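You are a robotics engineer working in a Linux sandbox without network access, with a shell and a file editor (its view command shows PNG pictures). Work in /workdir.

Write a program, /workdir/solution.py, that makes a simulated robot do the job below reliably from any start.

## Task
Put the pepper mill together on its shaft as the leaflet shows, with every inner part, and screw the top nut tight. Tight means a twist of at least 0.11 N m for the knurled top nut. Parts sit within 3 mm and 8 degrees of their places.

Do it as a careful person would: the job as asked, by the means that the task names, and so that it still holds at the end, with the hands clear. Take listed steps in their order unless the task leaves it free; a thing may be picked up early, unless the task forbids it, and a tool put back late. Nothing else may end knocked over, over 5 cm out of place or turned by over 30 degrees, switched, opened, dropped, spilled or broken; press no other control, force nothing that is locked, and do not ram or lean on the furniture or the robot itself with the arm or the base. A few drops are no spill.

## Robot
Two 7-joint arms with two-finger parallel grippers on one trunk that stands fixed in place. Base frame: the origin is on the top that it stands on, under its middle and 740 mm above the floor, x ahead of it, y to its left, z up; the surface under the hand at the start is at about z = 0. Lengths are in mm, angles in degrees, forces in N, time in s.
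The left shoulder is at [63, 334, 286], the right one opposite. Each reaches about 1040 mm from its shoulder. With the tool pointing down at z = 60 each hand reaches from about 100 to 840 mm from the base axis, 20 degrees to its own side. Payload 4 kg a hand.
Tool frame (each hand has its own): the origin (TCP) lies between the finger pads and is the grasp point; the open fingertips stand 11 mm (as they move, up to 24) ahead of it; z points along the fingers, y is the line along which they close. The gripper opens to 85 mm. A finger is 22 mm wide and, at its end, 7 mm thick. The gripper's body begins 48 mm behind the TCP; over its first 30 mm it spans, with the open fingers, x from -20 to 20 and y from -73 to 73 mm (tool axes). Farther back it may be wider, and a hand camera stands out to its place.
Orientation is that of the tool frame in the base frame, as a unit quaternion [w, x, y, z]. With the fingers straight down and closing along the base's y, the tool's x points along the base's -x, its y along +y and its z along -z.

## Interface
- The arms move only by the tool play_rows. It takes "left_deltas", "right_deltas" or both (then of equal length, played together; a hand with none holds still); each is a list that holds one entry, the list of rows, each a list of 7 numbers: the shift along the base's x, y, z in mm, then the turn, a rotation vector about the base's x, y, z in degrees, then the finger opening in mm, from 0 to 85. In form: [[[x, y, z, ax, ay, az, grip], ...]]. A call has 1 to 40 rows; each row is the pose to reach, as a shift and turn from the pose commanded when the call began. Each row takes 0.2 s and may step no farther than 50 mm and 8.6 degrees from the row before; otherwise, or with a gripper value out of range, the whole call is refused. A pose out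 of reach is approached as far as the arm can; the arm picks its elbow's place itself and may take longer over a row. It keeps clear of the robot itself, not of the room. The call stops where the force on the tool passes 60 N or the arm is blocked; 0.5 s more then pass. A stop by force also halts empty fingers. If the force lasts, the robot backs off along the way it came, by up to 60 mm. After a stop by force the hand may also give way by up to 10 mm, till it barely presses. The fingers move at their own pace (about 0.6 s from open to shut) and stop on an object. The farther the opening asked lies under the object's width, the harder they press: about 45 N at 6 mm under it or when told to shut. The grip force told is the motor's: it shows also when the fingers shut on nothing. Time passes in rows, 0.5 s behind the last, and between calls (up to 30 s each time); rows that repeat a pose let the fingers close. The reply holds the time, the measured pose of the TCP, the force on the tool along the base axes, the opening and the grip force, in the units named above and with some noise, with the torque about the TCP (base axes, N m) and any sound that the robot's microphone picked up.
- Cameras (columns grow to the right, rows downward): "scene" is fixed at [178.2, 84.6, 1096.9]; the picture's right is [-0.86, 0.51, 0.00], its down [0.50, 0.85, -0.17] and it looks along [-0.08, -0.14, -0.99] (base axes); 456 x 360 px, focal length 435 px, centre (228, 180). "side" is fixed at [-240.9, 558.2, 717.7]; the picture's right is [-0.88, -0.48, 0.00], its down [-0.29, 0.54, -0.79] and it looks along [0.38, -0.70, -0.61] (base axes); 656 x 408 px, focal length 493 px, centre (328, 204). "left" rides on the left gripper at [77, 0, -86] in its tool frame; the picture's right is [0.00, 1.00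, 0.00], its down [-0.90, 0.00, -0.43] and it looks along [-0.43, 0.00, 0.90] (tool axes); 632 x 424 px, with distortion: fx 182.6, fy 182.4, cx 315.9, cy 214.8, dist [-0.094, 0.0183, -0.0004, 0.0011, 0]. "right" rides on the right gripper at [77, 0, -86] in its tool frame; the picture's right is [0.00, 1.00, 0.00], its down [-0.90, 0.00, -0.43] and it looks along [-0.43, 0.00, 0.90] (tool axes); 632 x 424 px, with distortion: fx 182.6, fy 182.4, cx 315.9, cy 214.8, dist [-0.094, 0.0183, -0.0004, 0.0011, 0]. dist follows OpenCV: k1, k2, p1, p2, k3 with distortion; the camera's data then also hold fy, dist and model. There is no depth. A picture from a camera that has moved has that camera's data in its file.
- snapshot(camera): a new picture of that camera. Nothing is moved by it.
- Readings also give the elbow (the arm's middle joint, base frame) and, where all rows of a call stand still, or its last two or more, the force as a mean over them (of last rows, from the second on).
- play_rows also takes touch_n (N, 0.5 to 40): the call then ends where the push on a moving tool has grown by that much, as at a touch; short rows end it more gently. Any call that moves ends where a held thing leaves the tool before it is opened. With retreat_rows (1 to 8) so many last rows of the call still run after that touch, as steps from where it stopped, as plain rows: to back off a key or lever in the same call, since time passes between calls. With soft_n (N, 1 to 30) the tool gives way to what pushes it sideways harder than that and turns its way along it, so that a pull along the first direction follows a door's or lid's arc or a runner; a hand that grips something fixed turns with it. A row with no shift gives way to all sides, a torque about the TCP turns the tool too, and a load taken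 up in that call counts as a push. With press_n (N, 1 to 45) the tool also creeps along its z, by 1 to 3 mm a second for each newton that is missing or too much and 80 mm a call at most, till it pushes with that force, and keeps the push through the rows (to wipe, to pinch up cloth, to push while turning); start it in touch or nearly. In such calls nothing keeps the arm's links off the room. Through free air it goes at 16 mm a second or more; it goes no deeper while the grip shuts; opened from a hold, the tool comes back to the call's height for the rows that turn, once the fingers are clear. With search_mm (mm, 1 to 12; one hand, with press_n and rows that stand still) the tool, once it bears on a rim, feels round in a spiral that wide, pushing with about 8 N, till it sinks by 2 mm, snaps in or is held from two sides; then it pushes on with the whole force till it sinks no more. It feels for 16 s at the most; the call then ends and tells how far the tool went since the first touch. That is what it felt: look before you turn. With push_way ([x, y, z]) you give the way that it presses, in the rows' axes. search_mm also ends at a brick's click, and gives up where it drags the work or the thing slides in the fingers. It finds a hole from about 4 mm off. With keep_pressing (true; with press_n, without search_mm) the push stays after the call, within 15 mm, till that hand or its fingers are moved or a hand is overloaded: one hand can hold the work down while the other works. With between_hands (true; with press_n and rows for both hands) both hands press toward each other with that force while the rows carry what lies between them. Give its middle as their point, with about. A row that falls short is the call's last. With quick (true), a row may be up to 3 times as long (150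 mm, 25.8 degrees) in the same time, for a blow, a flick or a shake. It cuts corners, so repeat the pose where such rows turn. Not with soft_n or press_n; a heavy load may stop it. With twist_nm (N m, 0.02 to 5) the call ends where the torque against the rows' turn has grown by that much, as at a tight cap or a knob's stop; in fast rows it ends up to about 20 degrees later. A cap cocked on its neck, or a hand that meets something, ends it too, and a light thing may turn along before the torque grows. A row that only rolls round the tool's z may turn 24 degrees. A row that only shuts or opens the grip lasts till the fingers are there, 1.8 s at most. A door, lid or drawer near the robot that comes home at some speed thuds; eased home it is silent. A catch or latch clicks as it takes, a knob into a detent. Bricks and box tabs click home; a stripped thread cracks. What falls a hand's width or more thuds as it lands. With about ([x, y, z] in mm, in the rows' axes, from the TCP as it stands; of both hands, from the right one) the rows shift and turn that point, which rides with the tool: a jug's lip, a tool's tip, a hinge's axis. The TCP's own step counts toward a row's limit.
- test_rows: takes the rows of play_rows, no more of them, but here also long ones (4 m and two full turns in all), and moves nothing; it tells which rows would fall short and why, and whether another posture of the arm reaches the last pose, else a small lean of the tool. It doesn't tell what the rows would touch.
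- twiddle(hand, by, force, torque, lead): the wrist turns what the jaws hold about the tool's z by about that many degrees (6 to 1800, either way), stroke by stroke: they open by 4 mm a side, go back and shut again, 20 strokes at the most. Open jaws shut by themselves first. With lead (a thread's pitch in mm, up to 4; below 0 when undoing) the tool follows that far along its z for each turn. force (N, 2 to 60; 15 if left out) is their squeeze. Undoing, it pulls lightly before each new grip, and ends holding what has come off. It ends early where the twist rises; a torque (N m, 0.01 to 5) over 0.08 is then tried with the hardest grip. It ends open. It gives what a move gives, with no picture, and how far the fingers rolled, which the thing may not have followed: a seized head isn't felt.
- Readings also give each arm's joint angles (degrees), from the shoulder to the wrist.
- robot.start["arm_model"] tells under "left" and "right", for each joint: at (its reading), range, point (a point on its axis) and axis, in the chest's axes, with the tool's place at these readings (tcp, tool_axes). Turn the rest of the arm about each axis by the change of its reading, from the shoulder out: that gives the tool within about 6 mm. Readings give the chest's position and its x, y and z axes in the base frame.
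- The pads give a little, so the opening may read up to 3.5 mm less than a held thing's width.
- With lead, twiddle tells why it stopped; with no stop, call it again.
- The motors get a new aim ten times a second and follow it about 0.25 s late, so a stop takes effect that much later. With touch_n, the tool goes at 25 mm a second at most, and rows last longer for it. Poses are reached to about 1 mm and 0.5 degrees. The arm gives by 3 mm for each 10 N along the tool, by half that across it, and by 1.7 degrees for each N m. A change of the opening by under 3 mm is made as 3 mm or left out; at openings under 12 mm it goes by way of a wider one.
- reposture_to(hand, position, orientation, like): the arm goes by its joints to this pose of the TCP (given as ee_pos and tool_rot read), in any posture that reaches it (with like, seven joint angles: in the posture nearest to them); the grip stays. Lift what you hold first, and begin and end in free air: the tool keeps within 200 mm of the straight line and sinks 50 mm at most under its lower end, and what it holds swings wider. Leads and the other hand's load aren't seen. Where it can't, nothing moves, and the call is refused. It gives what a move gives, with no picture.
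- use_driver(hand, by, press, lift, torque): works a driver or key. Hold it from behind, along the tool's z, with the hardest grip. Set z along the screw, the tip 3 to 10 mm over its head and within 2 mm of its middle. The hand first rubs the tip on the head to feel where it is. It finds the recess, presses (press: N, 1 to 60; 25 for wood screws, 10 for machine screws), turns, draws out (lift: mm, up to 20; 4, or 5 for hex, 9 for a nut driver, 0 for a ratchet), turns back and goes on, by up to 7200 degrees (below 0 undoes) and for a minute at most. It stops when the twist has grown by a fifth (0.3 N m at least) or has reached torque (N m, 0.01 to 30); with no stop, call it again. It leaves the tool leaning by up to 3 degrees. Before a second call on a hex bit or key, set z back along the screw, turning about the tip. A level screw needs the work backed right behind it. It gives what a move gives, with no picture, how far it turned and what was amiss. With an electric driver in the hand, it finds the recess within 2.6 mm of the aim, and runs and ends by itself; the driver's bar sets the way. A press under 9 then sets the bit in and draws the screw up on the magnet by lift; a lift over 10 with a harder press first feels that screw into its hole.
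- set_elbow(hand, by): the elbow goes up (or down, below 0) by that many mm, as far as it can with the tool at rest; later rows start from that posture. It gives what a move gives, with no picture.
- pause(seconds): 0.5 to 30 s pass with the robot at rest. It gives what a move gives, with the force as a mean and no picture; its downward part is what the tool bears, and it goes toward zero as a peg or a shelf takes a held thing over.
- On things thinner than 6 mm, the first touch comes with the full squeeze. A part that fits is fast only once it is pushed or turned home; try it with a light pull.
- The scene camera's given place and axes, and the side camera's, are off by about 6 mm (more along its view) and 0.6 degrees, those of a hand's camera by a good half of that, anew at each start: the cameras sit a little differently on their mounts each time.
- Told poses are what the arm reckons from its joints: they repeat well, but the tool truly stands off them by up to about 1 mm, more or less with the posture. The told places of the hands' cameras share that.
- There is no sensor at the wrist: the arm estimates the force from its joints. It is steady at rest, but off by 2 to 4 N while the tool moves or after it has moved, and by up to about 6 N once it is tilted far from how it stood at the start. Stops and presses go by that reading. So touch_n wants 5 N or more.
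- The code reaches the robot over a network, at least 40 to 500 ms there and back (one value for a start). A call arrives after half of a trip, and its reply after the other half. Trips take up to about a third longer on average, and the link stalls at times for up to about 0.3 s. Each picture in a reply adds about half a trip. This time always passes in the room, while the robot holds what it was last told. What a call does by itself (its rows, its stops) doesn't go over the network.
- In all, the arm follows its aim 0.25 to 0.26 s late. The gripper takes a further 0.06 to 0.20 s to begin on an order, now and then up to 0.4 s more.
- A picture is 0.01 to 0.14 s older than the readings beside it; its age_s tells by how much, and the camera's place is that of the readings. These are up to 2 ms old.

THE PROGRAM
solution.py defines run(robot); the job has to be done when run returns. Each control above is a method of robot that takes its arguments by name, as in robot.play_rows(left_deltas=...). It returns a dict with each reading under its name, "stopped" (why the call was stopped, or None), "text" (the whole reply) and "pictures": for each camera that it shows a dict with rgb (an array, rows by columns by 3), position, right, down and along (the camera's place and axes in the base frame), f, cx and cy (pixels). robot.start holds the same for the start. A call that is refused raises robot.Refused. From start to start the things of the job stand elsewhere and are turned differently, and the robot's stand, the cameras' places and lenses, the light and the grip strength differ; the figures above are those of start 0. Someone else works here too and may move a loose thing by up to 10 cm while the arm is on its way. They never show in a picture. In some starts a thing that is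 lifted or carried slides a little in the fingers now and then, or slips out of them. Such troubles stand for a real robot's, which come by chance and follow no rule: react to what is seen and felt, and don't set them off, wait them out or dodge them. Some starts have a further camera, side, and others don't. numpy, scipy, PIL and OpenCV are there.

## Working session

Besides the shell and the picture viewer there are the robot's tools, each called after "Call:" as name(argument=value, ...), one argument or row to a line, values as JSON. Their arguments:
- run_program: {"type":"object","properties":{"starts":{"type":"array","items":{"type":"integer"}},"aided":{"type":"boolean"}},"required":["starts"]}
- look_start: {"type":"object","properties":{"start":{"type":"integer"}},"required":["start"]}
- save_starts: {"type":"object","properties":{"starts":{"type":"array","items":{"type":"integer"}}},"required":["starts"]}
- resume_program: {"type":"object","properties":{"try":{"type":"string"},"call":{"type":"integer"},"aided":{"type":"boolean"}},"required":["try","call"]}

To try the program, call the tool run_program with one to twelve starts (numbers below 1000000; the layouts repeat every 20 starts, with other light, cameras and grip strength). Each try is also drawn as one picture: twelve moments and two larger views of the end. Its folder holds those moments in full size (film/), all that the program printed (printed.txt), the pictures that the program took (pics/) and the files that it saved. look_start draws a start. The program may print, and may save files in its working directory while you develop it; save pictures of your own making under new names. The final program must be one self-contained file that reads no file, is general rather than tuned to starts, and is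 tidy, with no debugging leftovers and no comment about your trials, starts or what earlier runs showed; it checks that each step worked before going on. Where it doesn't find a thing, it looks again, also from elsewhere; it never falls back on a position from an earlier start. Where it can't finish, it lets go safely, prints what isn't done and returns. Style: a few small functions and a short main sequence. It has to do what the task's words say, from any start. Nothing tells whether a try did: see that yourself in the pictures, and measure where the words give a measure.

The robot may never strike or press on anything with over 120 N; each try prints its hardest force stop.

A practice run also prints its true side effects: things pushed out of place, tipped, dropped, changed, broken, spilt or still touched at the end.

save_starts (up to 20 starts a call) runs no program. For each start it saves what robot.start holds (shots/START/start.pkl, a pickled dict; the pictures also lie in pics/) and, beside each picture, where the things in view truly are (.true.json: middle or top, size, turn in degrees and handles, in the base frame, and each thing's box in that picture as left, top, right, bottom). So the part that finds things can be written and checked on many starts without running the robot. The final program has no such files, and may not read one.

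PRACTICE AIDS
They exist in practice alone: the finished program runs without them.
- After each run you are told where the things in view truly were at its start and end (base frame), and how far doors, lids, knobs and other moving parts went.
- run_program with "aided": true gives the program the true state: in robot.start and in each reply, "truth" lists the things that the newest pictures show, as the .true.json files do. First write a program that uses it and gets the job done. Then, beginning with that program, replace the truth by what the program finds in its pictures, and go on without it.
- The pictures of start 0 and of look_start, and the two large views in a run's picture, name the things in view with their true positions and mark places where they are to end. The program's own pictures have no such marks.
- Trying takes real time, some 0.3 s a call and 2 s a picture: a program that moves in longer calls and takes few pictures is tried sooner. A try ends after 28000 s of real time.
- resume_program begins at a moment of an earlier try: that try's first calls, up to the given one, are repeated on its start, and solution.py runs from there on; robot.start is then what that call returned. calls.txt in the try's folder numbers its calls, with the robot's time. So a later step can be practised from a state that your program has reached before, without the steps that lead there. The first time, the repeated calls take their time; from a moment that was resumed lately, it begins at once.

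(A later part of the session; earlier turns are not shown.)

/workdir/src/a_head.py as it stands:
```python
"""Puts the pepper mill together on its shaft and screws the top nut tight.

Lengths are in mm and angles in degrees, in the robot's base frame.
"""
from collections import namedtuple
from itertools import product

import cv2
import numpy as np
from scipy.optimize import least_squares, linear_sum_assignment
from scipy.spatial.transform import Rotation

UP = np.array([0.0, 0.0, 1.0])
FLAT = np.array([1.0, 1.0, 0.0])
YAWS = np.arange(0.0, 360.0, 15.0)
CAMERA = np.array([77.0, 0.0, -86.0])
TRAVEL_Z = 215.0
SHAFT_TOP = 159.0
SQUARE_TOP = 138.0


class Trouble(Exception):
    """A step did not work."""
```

View /workdir/v/b.png

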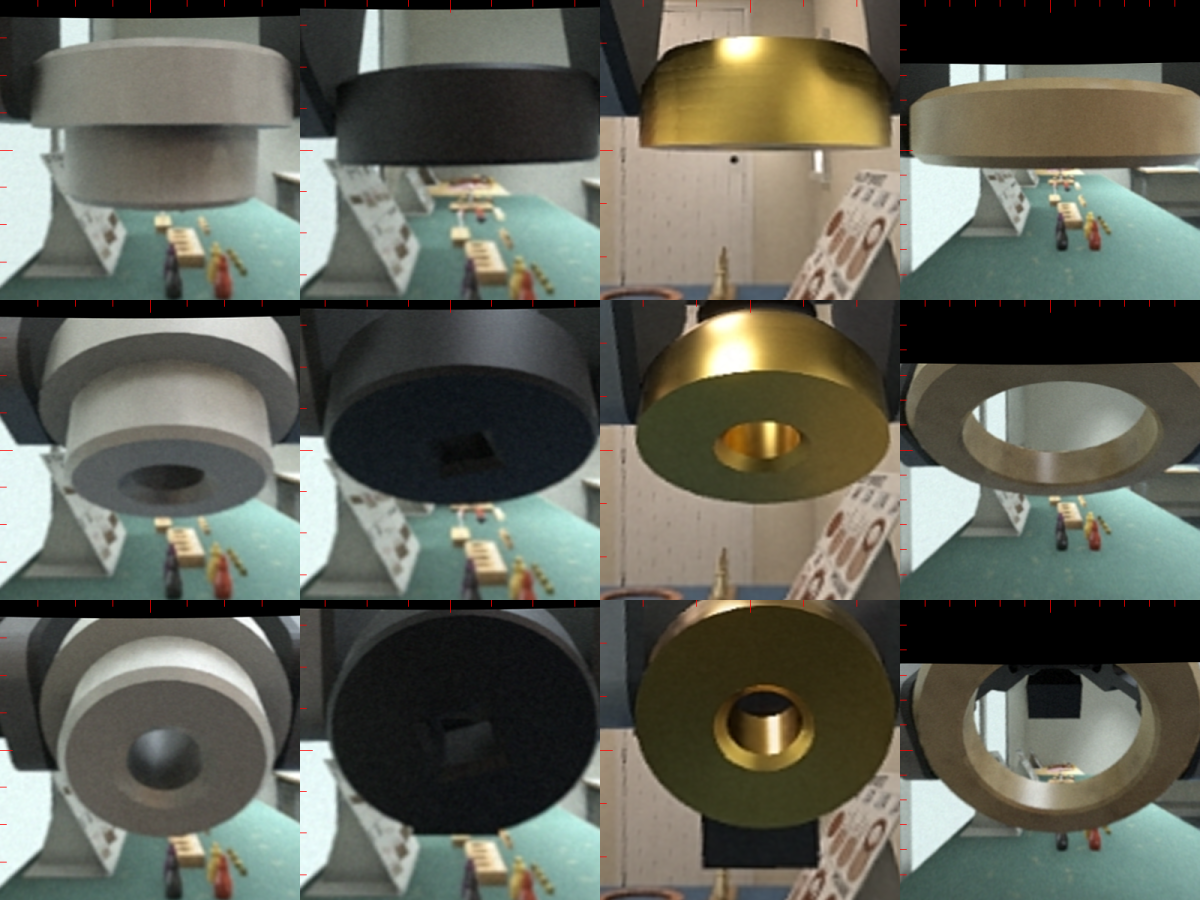

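View /workdir/v/c.png

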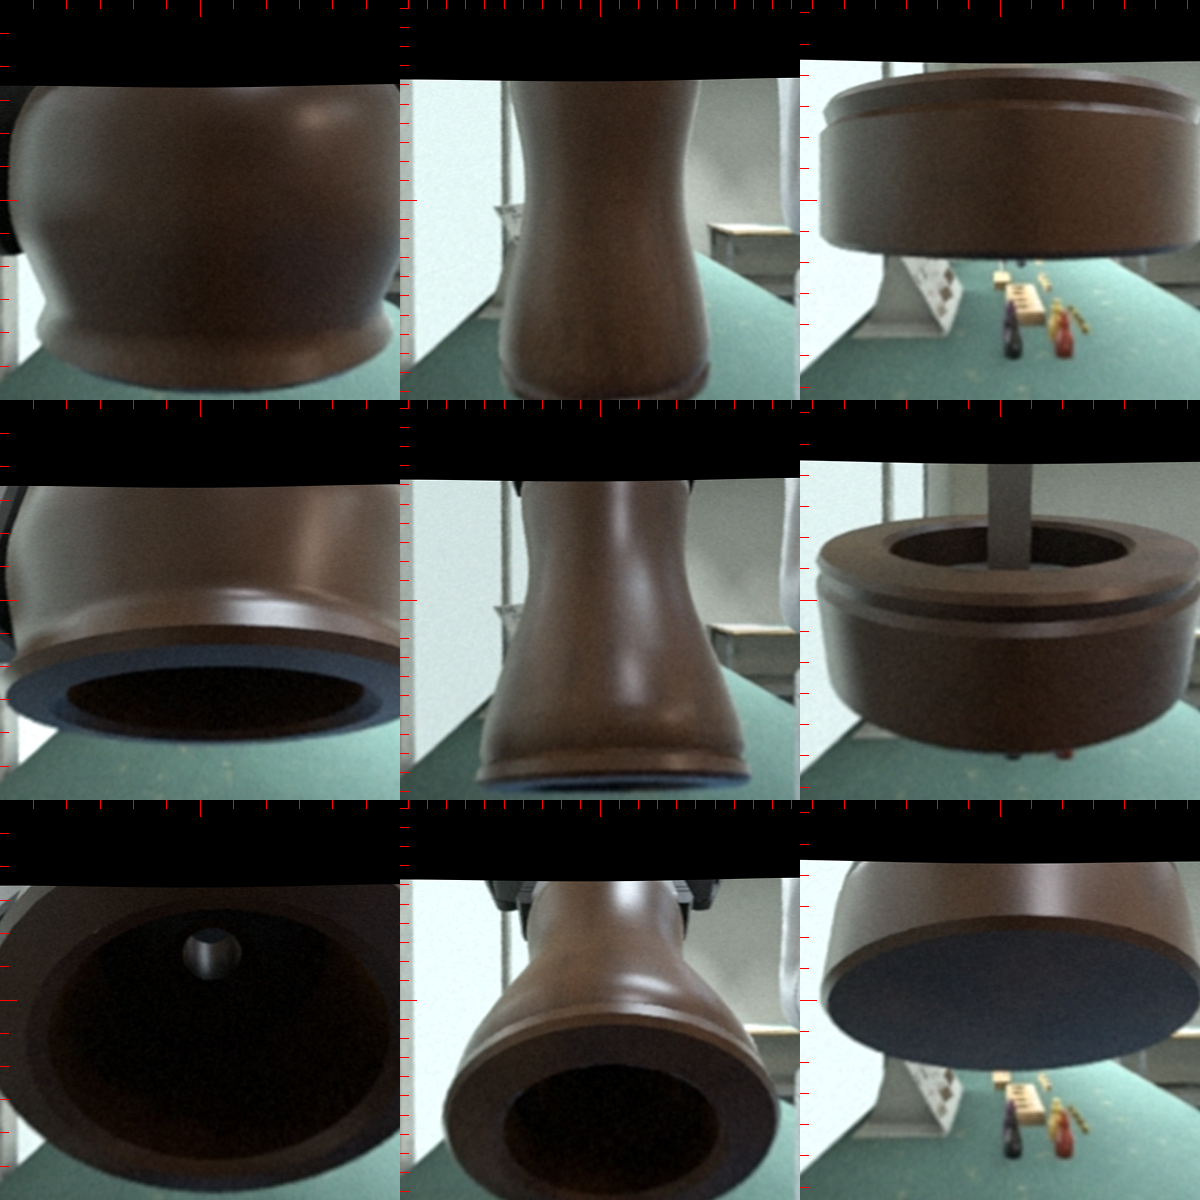

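```bash
cd /workdir; ls; wc -l src/*; cat bx.sh
```

```text
build_exp.sh
bx.sh
cal0.py
e3.py
e4.py
e5.py
e6.py
exp1.py
exp2.py
kin0.py
lib0.py
mock.py
mont.py
old
pics
runs
shots
solution.py
src
start0
t.py
tr.py
v
vis.py
x1.py
x2.py
x3.py
x_truth.py
   25 src/a_head.py
   60 src/b_parts.py
  256 src/c_motion.py
   37 src/d_cell.py
  122 src/f_plans.py
  500 total
cat src/a_head.py src/b_parts.py src/c_motion.py src/d_cell.py src/f_plans.py x_truth.py "$@" > solution.py; python3 -c "import ast;ast.parse(open('solution.py').read())"
```

```bash
cd /workdir; cat src/a_head.py src/b_parts.py src/c_motion.py
```

```text
"""Puts the pepper mill together on its shaft and screws the top nut tight.

Lengths are in mm and angles in degrees, in the robot's base frame.
"""
from collections import namedtuple
from itertools import product

import cv2
import numpy as np
from scipy.optimize import least_squares, linear_sum_assignment
from scipy.spatial.transform import Rotation

UP = np.array([0.0, 0.0, 1.0])
FLAT = np.array([1.0, 1.0, 0.0])
YAWS = np.arange(0.0, 360.0, 15.0)
CAMERA = np.array([77.0, 0.0, -86.0])
TRAVEL_Z = 215.0
SHAFT_TOP = 159.0
SQUARE_TOP = 138.0


class Trouble(Exception):
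    """A step did not work."""


# ---------------------------------------------------------------- the parts

class Part:
    """A turned part: its outline (radius, height, finish), the height of its seat and where it is gripped.

    A band is (width, from, to) along the part's axis; the first serves for fitting, the last for moving it.
    """

    def __init__(self, name, seat, bands, outline, square=False):
        self.name, self.seat, self.bands, self.outline, self.square = name, seat, bands, outline, square
        self.radius, self.height = np.max([corner[:2] for corner in outline], axis=0)
        self.cylinders = [(self.radius, 0.0, self.height)] if seat else [(self.radius, 0.0, 18.0), (4.0, 18.0, self.height)]
        self.spheres = np.array([(k * (r - 3) * np.cos(a), k * (r - 3) * np.sin(a), z, 3.0) for r, low, high in self.cylinders
                                 for z in np.linspace(low + 3.5, high - 3, int((high - low) / 35) + 2)
                                 for k, a in [(0, 0)] + [(1, a) for a in np.linspace(0, 2 * np.pi, int(r / 2.5), False)]])

    def resting(self, xy, tilt=0.0, heading=0.0):
        """The place of the part on the table with its middle over xy and its top tilted toward heading."""
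        sin, cos = np.sin(np.radians(tilt)), np.cos(np.radians(tilt))
        turn = Rotation.from_euler("ZY", [heading, tilt], degrees=True)
        height = max(r * sin - z * cos for r, z, _ in self.outline)
        return Place(np.r_[xy[:2], height] - turn.apply(UP) * FLAT * self.height / 2, turn)


class Place(namedtuple("Place", "origin turn")):
    """A frame: the middle of a part's bottom with z along its axis, or a tool's."""

    def __matmul__(self, inner):
        return Place(self.at(inner.origin), self.turn * inner.turn)

    def at(self, points):
        return self.origin + self.turn.apply(points)

    def inverse(self):
        return Place(-self.turn.inv().apply(self.origin), self.turn.inv())

    @property
    def tilt(self):
        return np.degrees(np.arccos(np.clip(self.turn.apply(UP)[2], -1, 1)))


def tube(bore, radius, height, finish):
    return [(bore, 0, finish), (radius, 0, finish), (radius, height, finish), (bore, height, finish), (bore, 0, finish)]


FOOT, CONE, RING, SPRING, BODY, COLLAR, BUSH, DISC, HEAD, COLLET, NUT = PARTS = [
    Part("foot", 0, [(6, 112, 134)], [(0, 0, "walnut"), (27, 0, "walnut"), (27, 18, "walnut"), (3, 18, "steel"), (3, 159, "steel")]),
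    Part("grinding cone", 10, [(22, 1.5, 7)], tube(3.5, 11, 16, "iron"), square=True),
    Part("grinding ring", 10, [(33, 7, 18)], tube(12, 16.5, 18, "steel")),
    Part("spring", 26, [(13, 7, 18)], tube(5, 6.5, 18, "steel")),
    Part("body", 18, [(33, 79, 92)], tube(13, 26, 92, "walnut")),
    Part("collar", 94, [(51, 1.5, 10)], tube(17, 25.5, 10, "maple")),
    Part("guide bush", 101.5, [(32, 10, 17)], tube(4.5, 16, 17, "nylon")),
    Part("drive disc", 118, [(30, 1.5, 9)], tube(3.5, 15, 9, "black"), square=True),
    Part("head", 104, [(52, 10, 24)], tube(4.5, 26, 40, "walnut")),
    Part("collet", 144, [(21, 1.5, 8)], tube(3.5, 10.5, 8, "brass")),
    Part("top nut", 152, [(21, 2, 10)], tube(0, 10.5, 18, "steel")),
]


# ---------------------------------------------------------------- geometry and clearance

POST = [(0, 0, 52, 0, 38), (0, 0, 36, 0, 80), (0, 0, 16, 0, 1100), (-75, 0, 32, 78, 118),
        (-35, 0, 30, 78, 100), (30, 0, 29, 78, 100), (60, 13, 18, 78, 100), (60, -13, 18, 78, 100)]


def attitude(yaw, lean=0.0):
    """The tool pointing down, turned by yaw; with a lean above 0 its camera is on the upper side."""
    angles = np.stack(np.broadcast_arrays(yaw, np.add(lean, 180.0)), axis=-1)
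    return Rotation.from_euler("ZY", angles, degrees=True)


def fingertip(opening):
    """How far the fingertips stand ahead of the TCP."""
    return 24.0 - 0.9 * (57.0 - np.sqrt(57.0 ** 2 - (opening / 2 - 4.7) ** 2))


def hand_spheres(opening):
    """Spheres (x, y, z, radius; tool frame) that cover the gripper, its cameras and the wrist."""
    y, tip = opening / 2, fingertip(opening)
    half = [(x, y + 3.5, tip - back, 3.5) for x in (-7.5, 0, 7.5) for back in (3.5, 12)]
    half += [(x, *rest) for x in (-6, 6) for rest in (
        (y + 6, tip - 24, 6), (y + 15, tip - 42, 13), (0.6 * y + 30, tip - 62, 13), (0.3 * y + 47, tip - 86, 13))]
    half += [(0, 20, -68, 20), (56, 24, -155, 27), (-44, 6, -94, 17), (80, 4, -95, 22)]
    axis = [(0, 0, z, r) for z, r in ((-112, 40), (-150, 42), (-190, 46), (-230, 48), (-270, 48))]
    return np.array(half + [(x, -y, z, r) for x, y, z, r in half] + axis)


def cylinder_gaps(points, cylinders):
    """Distances from points to the nearest of some upright cylinders (x, y, radius, bottom, top)."""
    x, y, radius, bottom, top = np.array(cylinders, np.float32).T
    p = points[..., None].astype(np.float32)
    out = np.hypot(p[..., 0, :] - x, p[..., 1, :] - y) - radius
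    up = np.maximum(bottom - p[..., 2, :], p[..., 2, :] - top)
    return (np.hypot(np.maximum(out, 0), np.maximum(up, 0)) + np.minimum(np.maximum(out, up), 0)).min(-1)


def room_gaps(points, leaflet):
    """Distances from points to the leaflet (the place of its front edge), the wall behind it and the neighbours' work."""
    x, y, z = np.moveaxis(points, -1, 0)
    neighbours = np.maximum(485 - np.abs(y), z - np.where(np.abs(y) > 560, 280, 115))
    if leaflet is None:
        return np.min([neighbours, z - 270, 510 - x], axis=0)
    back, side, _ = np.moveaxis((points - leaflet.origin) @ leaflet.turn.as_matrix(), -1, 0)
    wedge = np.max([0.5 * z - 0.866 * back, np.abs(side) - 210, z - 270], axis=0) - 8
    wall = abs(leaflet.origin[0]) + 210 - np.sign(leaflet.origin[0]) * x
    return np.min([neighbours, wedge, wall], axis=0)


class Chain:
    """An arm's kinematics, for many postures at once."""

    def __init__(self, model, chest):
        self.at, self.range = np.array(model["at"]), np.array(model["range"])
        self.axis = np.array(model["axis"]) / np.linalg.norm(model["axis"], axis=1)[:, None]
        self.point, self.tcp = np.add(model["point"], chest), np.add(model["tcp"], chest)
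        self.tool = Rotation.from_matrix(np.transpose(model["tool_axes"])).as_matrix()
        self.base = (*self.point[0, :2], 48, 0, 335)

    def forward(self, q):
        """TCPs, tool axes, joint points and joint axes of the postures q."""
        turn, shift, points, axes = np.tile(np.eye(3), (len(q), 1, 1)), 0.0, [], []
        for i in range(7):
            points.append(turn @ self.point[i] + shift)
            axes.append(turn @ self.axis[i])
            turn = turn @ Rotation.from_rotvec(np.outer(q[:, i] - self.at[i], self.axis[i]), degrees=True).as_matrix()
            shift = points[-1] - turn @ self.point[i]
        return turn @ self.tcp + shift, turn @ self.tool, np.stack(points, 1), np.stack(axes, 1)

    def solve(self, tcp, axes, q=None):
        """Postures with the elbow up (or near q) for these poses, and which of them get there."""
        fresh = q is None
        if fresh:
            x, y, _ = (tcp - 309 * axes[:, :, 2] - self.point[0]).T
            q = np.tile([0.0, 25, 0, 110, 0, 45, 0], (len(axes), 1))
            q[:, 0] = np.degrees(np.arctan2(y, x)) * self.axis[0, 2]
        for _ in range(30 if fresh else 8):
            at, tool, points, joints = self.forward(q)
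            miss = np.c_[(tcp - at) / 200, Rotation.from_matrix(axes @ tool.transpose(0, 2, 1)).as_rotvec()]
            jacobian = np.concatenate([np.cross(joints, at[:, None] - points) / 200, joints], 2)
            weighted = jacobian * np.array([1, 1, 0.05, 1, 1, 1, 3])[:, None]
            square = weighted.transpose(0, 2, 1) @ jacobian + 1e-3 * np.eye(6)
            step = np.degrees(weighted @ np.linalg.solve(square, miss[..., None]))[..., 0]
            q = q + step / np.maximum(1, np.abs(step).max(1) / 25)[:, None]
            q[:, 6] = (q[:, 6] + 180) % 360 - 180
            flip = fresh & (np.abs(q[:, 4]) > 50) & (np.abs(q[:, 4]) + np.abs(q[:, 6]) > 190)
            q[flip, 4:] = q[flip, 4:] * [1, -1, 1] - np.sign(q[flip, 4:]) * [180, 0, 180]
            q[:, :6] = np.clip(q[:, :6], self.range[:6, 0] + 3, self.range[:6, 1] - 3)
        return q, (np.linalg.norm(miss, axis=1) < 0.005) & (np.abs(q[:, 6]) < 160)

    def spheres(self, q, hand):
        """Centres and radii of spheres that cover the hand, the forearm and the upper arm."""
        tcp, tool, points, _ = self.forward(q)
        links = [points[:, a] + k * (points[:, b] - points[:, a])
                 for a, b, ks in ((5, 3, np.arange(0, 1, 0.2)), (3, 1, np.arange(0, 0.9, 0.12))) for k in ks]
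        centres = np.concatenate([tcp[:, None] + hand[:, :3] @ tool.transpose(0, 2, 1), np.stack(links, 1)], 1)
        return centres, np.r_[hand[:, 3], np.full(len(links), 52.0)]


# ---------------------------------------------------------------- an arm

Load = namedtuple("Load", "part place")
Way = namedtuple("Way", "score arm first last path turn")


def shape_of(opening, load=None):
    """Spheres that cover a hand and what it holds."""
    if load is None:
        return hand_spheres(opening)
    return np.vstack([hand_spheres(opening), np.c_[load.place.at(load.part.spheres[:, :3]), load.part.spheres[:, 3]]])


class Arm:
    """One arm with its gripper and camera."""

    def __init__(self, cell, name):
        self.cell, self.name, self.side = cell, name, 1 if name == "left" else -1
        self.chain = Chain(cell.state["arm_model"][name], cell.state["chest position"])
        self.rest = self.chain.solve(np.array([[110.0, 630 * self.side, 420]]), attitude([90 * self.side]).as_matrix())[0][0]
        self.opening, self.load, self.mount, self.waiting, self.parked = 85.0, None, np.zeros(6), self.rest, False

    def read(self, what):
        return np.array(self.cell.state[f"{self.name}_{what}"], float)

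    @property
    def tcp(self):
        return self.read("ee_pos")

    @property
    def turn(self):
        return Rotation.from_quat(np.roll(self.read("tool_rot"), -1))

    @property
    def other(self):
        return self.cell.arms[self is self.cell.arms[0]]

    def cylinders(self, q):
        """Upright cylinders that cover the arm in a posture."""
        centres, radii = self.chain.spheres(q[None], hand_spheres(self.opening))
        return [self.chain.base] + [(x, y, 0.9 * r, z - 0.7 * r, z + 0.7 * r) for (x, y, z), r in zip(centres[0], radii) if r > 12]

    def clearance(self, q, shape, obstacles):
        """The least gap, for each posture, between the arm and all around it."""
        centres, radii = self.chain.spheres(q, shape)
        table = centres[..., 2] + np.where(centres[..., 2] > radii, 12, 0)
        gaps = np.min([cylinder_gaps(centres, obstacles), room_gaps(centres, self.cell.leaflet), table], axis=0)
        own = cylinder_gaps(centres[:, :len(shape)], [self.chain.base])
        return np.minimum((gaps - radii).min(1), (own - shape[:, 3]).min(1))

    def ways(self, paths, turns, shape, skip=(), cost=0.0):
        """Those tool paths (candidates, waypoints, 3) that the arm can follow at their turns, the best first."""
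        obstacles = self.cell.obstacles(skip) + self.other.cylinders(self.other.waiting)
        alive, axes, gap = np.arange(len(paths)), turns.as_matrix(), np.full(len(paths), np.inf)
        first = q = None
        for k in range(paths.shape[1]):
            before = q
            q, reached = self.chain.solve(paths[alive, k], axes[alive], q)
            gap[alive] = np.minimum(gap[alive], self.clearance(q, shape, obstacles))
            keep = reached & (gap[alive] > 0) & (before is None or np.abs(q - before).max(1) < 45)
            alive, first, q = alive[keep], (q if first is None else first)[keep], q[keep]
            if not len(alive):
                return []
        strain = np.maximum(np.abs(q[:, [3, 5, 6]]) - [135, 100, 130], 0).sum(1) + np.maximum(30 - q[:, 3], 0)
        effort = 0.01 * np.abs(first - self.read("joint angles")).max(1) + 2 * self.parked
        score = (cost + 150 / (gap + 1))[alive] + 0.3 * strain + effort
        return [Way(score[i], self, first[i], q[i], paths[alive[i]], turns[int(alive[i])]) for i in np.argsort(score)]

    def play(self, poses, **options):
        """Follows the poses (TCP, turn, opening); returns why the arm was stopped, or None."""
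        for first in range(0, len(poses), 40):
            rows = [[*map(float, tcp - self.tcp), *map(float, (turn * self.turn.inv()).as_rotvec(degrees=True)), float(opening)]
                    for tcp, turn, opening in poses[first:first + 40]]
            self.opening = rows[-1][6]
            stopped = self.cell.call("play_rows", **{f"{self.name}_deltas": [rows]}, **options)
            if stopped and "left the tool" in stopped:
                self.load = None
                raise Trouble("the part slipped out of the fingers")
            if stopped:
                return stopped

    def reach(self, tcp=None, turn=None, opening=None, step=30.0, spin=7.0, hold=1, **options):
        """Goes along a straight line until it is there or is stopped; returns why it was stopped, or None."""
        shift = np.zeros(3) if tcp is None else tcp - self.tcp
        swing = np.zeros(3) if turn is None else (turn * self.turn.inv()).as_rotvec()
        count = int(max(np.linalg.norm(shift) / step, np.degrees(np.linalg.norm(swing)) / spin)) + 1
        return self.play([(self.tcp + k * shift, Rotation.from_rotvec(k * swing) * self.turn, self.opening if opening is None else opening)
                          for k in np.minimum(np.arange(1, count + hold + 1) / count, 1)], **options)

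    def move(self, *pose, **options):
        """Goes along a straight line where nothing should be in the way."""
        stopped = self.reach(*pose, **options)
        if stopped:
            raise Trouble(stopped)

    def settle(self, tcp, turn):
        """Moves to a pose nearby and trims what is left of the error."""
        for _ in range(4):
            self.move(tcp, turn, step=15.0, hold=2)
            if np.linalg.norm(self.tcp - tcp) < 0.4:
                return

    def route(self, goal, shape):
        """Postures that lead clear of everything from the present one to goal."""
        ends = np.array([self.read("joint angles"), goal])
        obstacles = self.cell.obstacles() + self.other.cylinders(self.other.read("joint angles"))
        slack, floor = self.clearance(ends, shape, obstacles) - 2, self.chain.forward(ends)[0][:, 2].min() - 15

        def free(a, b):
            path = np.linspace(a, b, int(np.abs(b - a).max() / 2.5) + 2)
            need = np.minimum(20, (slack + 0.5 * np.abs(path[:, None] - ends).max(2)).min(1))
            return self.chain.forward(path)[0][:, 2].min() > floor and (self.clearance(path, shape, obstacles) >= need).all()

        if free(*ends):
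            return ends
        random = np.random.default_rng(0)
        for spread in (0.3, 0.6, 1.0, 1.5):
            vias = ends[0] + random.uniform(-0.2, 1.2, (60, 1)).clip(0, 1) * (goal - ends[0])
            vias += spread * random.normal(size=(60, 7)) * [40, 20, 8, 25, 15, 25, 40]
            vias = np.clip(vias, self.chain.range[:, 0] + 5, self.chain.range[:, 1] - 5)
            vias = vias[self.clearance(vias, shape, obstacles) > 25]
            routes = [np.array([ends[0], a, b, goal]) for a, b in product(
                [via for via in vias if free(ends[0], via)], [via for via in vias if free(via, goal)])]
            for route in sorted(routes, key=lambda route: np.linalg.norm(np.diff(route, axis=0), axis=1).sum())[:40]:
                if free(*route[1:3]):
                    return route
        raise Trouble(f"no free way for the {self.name} arm")

    def travel(self, goal, opening=None):
        """Takes the arm to the posture goal."""
        opening = self.opening if opening is None else opening
        route = self.route(goal, shape_of(max(opening, self.opening), self.load))
        tcps, tools, _, _ = self.chain.forward(np.vstack([np.linspace(a, b, 300) for a, b in zip(route, route[1:])]))
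        turns = Rotation.from_matrix(tools)
        effort = np.cumsum(np.r_[0, np.maximum(np.linalg.norm(np.diff(tcps, axis=0), axis=1) / 36,
                                               (turns[1:] * turns[:-1].inv()).magnitude() / np.radians(6.5))])
        picks = np.searchsorted(effort, np.linspace(0, effort[-1], int(effort[-1]) + 2)[1:] - 1e-9)
        self.parked = False
        stopped = self.play([(tcps[i], turns[int(i)], opening) for i in [*picks, picks[-1], picks[-1]]])
        if stopped:
            raise Trouble(stopped)
        if np.abs(self.read("joint angles") - goal)[[1, 3, 4, 5, 6]].max() > 15 or np.linalg.norm(self.tcp - tcps[-1]) > 8:
            self.cell.call("reposture_to", hand=self.name, position=tcps[-1].tolist(),
                           orientation=np.roll(turns[-1].as_quat(), 1).tolist(), like=goal.tolist())

    def park(self):
        """Takes the arm out to its own side."""
        if not self.parked:
            self.travel(self.rest)
            self.parked = True

    def go(self, way, opening=None):
        """Takes the arm to the beginning of a way, with the other one parked."""
        self.other.park()
        self.travel(way.first, opening)
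```

```bash
cd /workdir; cat src/d_cell.py src/f_plans.py; cat x_truth.py
```

```text
# ---------------------------------------------------------------- the cell

class Cell:
    """The robot and what it knows of the table: the leaflet, the parts' places and those on the shaft."""

    def __init__(self, robot):
        self.robot, self.state = robot, dict(robot.start)
        self.leaflet, self.places, self.stack = None, {}, [FOOT]
        self.arms = [Arm(self, "left"), Arm(self, "right")]

    def call(self, control, **arguments):
        """Works a control of the robot; returns why it was stopped, or None."""
        try:
            self.state.update(getattr(self.robot, control)(**arguments))
        except self.robot.Refused as refusal:
            raise Trouble(f"{control} was refused: {refusal}") from refusal
        return self.state["stopped"]

    @property
    def mill(self):
        return self.places[FOOT].origin

    def set_mill(self, xy):
        self.places.update({part: Place(np.r_[xy[:2], part.seat], Rotation.identity()) for part in self.stack})

    def obstacles(self, skip=()):
        """Upright cylinders that cover the camera post and the parts."""
        cylinders = list(POST)
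        for part, place in self.places.items():
            for radius, low, high in () if part in skip else part.cylinders:
                a, b = place.at(np.outer([low, high], UP))
                rim = radius * np.sin(np.radians(place.tilt))
                cylinders.append((*(a + b)[:2] / 2, np.hypot(radius, np.hypot(*(a - b)[:2]) / 2),
                                  min(a[2], b[2]) - rim, max(a[2], b[2]) + rim))
        return cylinders


# ---------------------------------------------------------------- planning grips

Grip = namedtuple("Grip", "way load width")


def hold(part, band, tilt, lean, goal):
    """The load with most of the band between the pads, and the fingers off the table at both tilts of the part."""
    width, low, high = band
    turn, tip = Rotation.from_euler("y", tilt - 180 - lean, degrees=True), fingertip(width) * UP
    across, deep = (grid.ravel() for grid in np.meshgrid(np.arange(-12.0, 13), np.arange(-6.0, 26, 0.25)))
    origins = tip + np.c_[across, 0 * across, -deep] - turn.apply(UP) * (low + high) / 2
    line = origins[:, None] + np.outer(np.linspace(low, high, 15), turn.apply(UP)) - tip
    cover = np.minimum(11 - np.abs(line[..., 0]), -line[..., 2]).clip(0, 3).mean(1) - 1e-3 * (across ** 2 + deep ** 2)
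    for pose, floor in ((tilt, 1.5 if tilt or lean else low), (goal, -3.0)):
        up = attitude(0, lean + pose - tilt).inv().apply(UP)
        cover -= 9 * (part.resting([0, 0], pose).origin[2] + (tip - origins) @ up - 11 * abs(up[0]) < floor - 0.01)
    return Load(part, Place(origins[cover.argmax()], turn)) if cover.max() > 0.4 else None


def tool_paths(places, load, slant=False):
    """Ways of the tool from above to where its load is at these places, and the tool's turns."""
    tools = [place @ load.place.inverse() for place in places]
    tcps, turns = np.array([tool.origin for tool in tools]), Rotation.concatenate([tool.turn for tool in tools])
    back = -turns.apply(UP) if slant else UP
    near = [tcps + distance * back for distance in (70, 40, 18, 0)]
    top = near[0] * FLAT + np.outer(np.maximum(TRAVEL_Z, tcps[:, 2] + 125), UP)
    return np.stack([top, (top + near[0]) / 2, *near], 1), turns


def grips(cell, part, place, arms, band, lean=0.0, side=1, swing=0.0):
    """The grips on a part with this lean, the best first; afterward its tilt is to be less by swing."""
    tilt, axis = round(place.tilt), place.turn.apply(UP)
    load = hold(part, band, side * tilt, lean, side * (tilt - swing))
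    if load is None:
        return []
    hand = hand_spheres(band[0])
    hand = hand[hand[:, 2] < -55]
    if (cylinder_gaps(load.place.inverse().at(hand[:, :3]), [(0, 0, *c) for c in part.cylinders]) < hand[:, 3] - 4).any():
        return []
    yaws = YAWS if tilt in (0, 180) else [np.degrees(np.arctan2(side * axis[1], side * axis[0]))]
    middle = place.at(part.height / 2 * UP)
    paths, turns = tool_paths([part.resting(middle, side * tilt, yaw) for yaw in yaws], load, slant=True)
    shape, cost = shape_of(band[0] + 16, load), 0.25 * abs(lean) + 4 * (lean < 0)
    return sorted((Grip(way, load, band[0]) for arm in arms for way in arm.ways(paths, turns, shape, [part], cost)),
                  key=lambda grip: grip.way.score)


def fitting_ways(arm, load, mill, sweep=0.0):
    """The ways down the shaft on which the wrist has room to turn clockwise by sweep."""
    part = load.part
    low = max(part.seat, SHAFT_TOP - 45 + load.place.inverse().origin[2] * -1)
    turns = attitude(YAWS)
    paths = np.stack([mill + height * UP - turns.apply(load.place.origin) for height in (SHAFT_TOP + 55, SHAFT_TOP, low)], 1)
    ways = arm.ways(paths, turns, shape_of(part.bands[0][0] + 12, load), arm.cell.stack)
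    rolls = np.array([arm.side * way.last[6] for way in ways if way.score < 40])
    return [way for way in ways if all((np.abs(rolls - arm.side * way.last[6] - k) < 9).any() for k in np.arange(0, sweep + 1, 15))]


def fitters(cell, mill):
    """The arms that can fit parts to a mill standing there."""
    loads = [hold(part, part.bands[0], 0, 0, 0) for part in (BODY, COLLAR)]
    return [arm for arm in cell.arms if all(fitting_ways(arm, load, mill, 150) for load in loads)]


def plan_tightening(cell, mill):
    """A way for one hand to the rim of the foot, and one for the other hand to the nut; or None."""
    rim = Load(FOOT, Place(np.array([9.0, 0, 23]), attitude(0, 64)).inverse())
    nut = hold(NUT, NUT.bands[0], 0, 0, 0)
    paths, turns = tool_paths([FOOT.resting(mill, 0, yaw) for yaw in YAWS], rim, slant=True)
    ways = [way for arm in cell.arms for way in arm.ways(paths, turns, shape_of(74), PARTS)]
    for way in sorted(ways, key=lambda way: way.score)[:12]:
        way.arm.waiting = way.last
        turning = fitting_ways(way.arm.other, nut, mill, 270)
        way.arm.waiting = way.arm.rest
        if turning:
            return way, turning[0]


def free_spots(cell, part):
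    """Places in the open where a part can stand, the handiest first."""
    spots = np.array([(x, y, 0.0) for x, y in product(np.arange(140, 341, 15), np.arange(-240, 241, 15))])
    room = np.min([cylinder_gaps(spots + z * UP, cell.obstacles([part])) for z in (5, 85)], axis=0) - part.radius
    room = np.minimum(room, room_gaps(spots, cell.leaflet) - 60 - part.radius)
    cost = np.hypot(spots[:, 0] - 240, spots[:, 1]) - 3 * np.minimum(room, 55)
    chosen = []
    for spot in spots[np.argsort(cost)][room[np.argsort(cost)] > 18]:
        if all(np.linalg.norm(spot - other) > 40 for other in chosen):
            chosen.append(spot)
    return chosen[:10]


def putting_way(arm, load, tilt, spots):
    """A way to set the load down at the first of the spots where the arm can, or None."""
    for spot in spots:
        places = [load.part.resting(spot, tilt, yaw) for yaw in YAWS]
        paths, turns = tool_paths([Place(place.origin + 6 * UP, place.turn) for place in places], load)
        ways = arm.ways(paths, turns, shape_of(2 * load.part.radius + 12, load), [load.part])
        if ways and ways[0].score < 25:
            return ways[0]


def plan_shift(cell, part):
    """A grip and a way that bring a part into the open, upright or nearer to it."""
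    place = cell.places[part]
    tilt, spots = round(place.tilt), free_spots(cell, part)
    if part is FOOT:
        spots = sorted(spots, key=lambda spot: -len(fitters(cell, spot)))
    else:
        arms = fitters(cell, cell.mill)
        spots = [spot for spot in spots if grips(cell, part, part.resting(spot), arms, part.bands[0])]
    swing = tilt if tilt < 120 else 90
    choices = [(1, lean) for lean in (0, 15, -15, 30, -30, 45, -45, 60)] if not tilt else [
        (side, side * lean) for side in (1, -1) for lean in (30, 45, 60)]
    found = [(grip, side) for side, lean in choices
             for grip in grips(cell, part, place, cell.arms, part.bands[-1 if tilt or lean else 0], lean, side, swing)[:2]]
    for grip, side in sorted(found, key=lambda pair: pair[0].way.score):
        way = putting_way(grip.way.arm, grip.load, side * (tilt - swing), spots)
        if way:
            return grip, way
    raise Trouble(f"the {part.name} lies where no hand can take it")


# ---- truth in place of eyes (development only)
import pickle
np.set_printoptions(suppress=True,precision=1)
def true_places(cell):
    out={}
    for t in cell.state['truth']:
        for part in PARTS:
            if t['name'].split()[-1]==part.name.split()[-1] and abs(t['centre'][1])<480: out[part]=t
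    return out
def true_leaflet(T):
    for t in T:
        if t['name']=='leaflet':
            R=Rotation.from_euler('z',t['yaw']+90,degrees=True); return Place(np.r_[t['centre'][:2],0]-R.apply([96,0,0]),R)
    R=Rotation.from_euler('z',175,degrees=True); return Place(np.array([-255,90,0])-R.apply([96,0,0]),R)
def snap(arm,name=None):
    arm.cell.call('snapshot',camera=arm.name); p=arm.cell.state['pictures'][arm.name]
    if name:
        p['tcp']=arm.tcp;p['R']=arm.turn.as_matrix();p['w']=arm.read('grip_width');p['truth']=arm.cell.state['truth'];p['load']=arm.load and (arm.load.part.name,arm.load.place.origin,arm.load.place.turn.as_matrix())
        pickle.dump(p,open('%04d_%s.pkl'%(arm.cell.state['t'],name.replace(' ','-')),'wb'))
    return true_places(arm.cell)
def show(cell,*parts):
    T=true_places(cell)
    print('      ',' | '.join(f"{p.name} {T[p]['centre']} yaw {T[p]['yaw']} tilt {T[p]['tilt']} z {T[p]['foot_top_z']}" for p in parts if p in T))
def notes(cell):
    extra=[l.split('; the commanded')[0] for l in cell.state['text'].split('\n') if not l.startswith(('t:','left_','right_','chest','left joints','right joints','taken'))]
    if extra: print('      >>',extra)
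```

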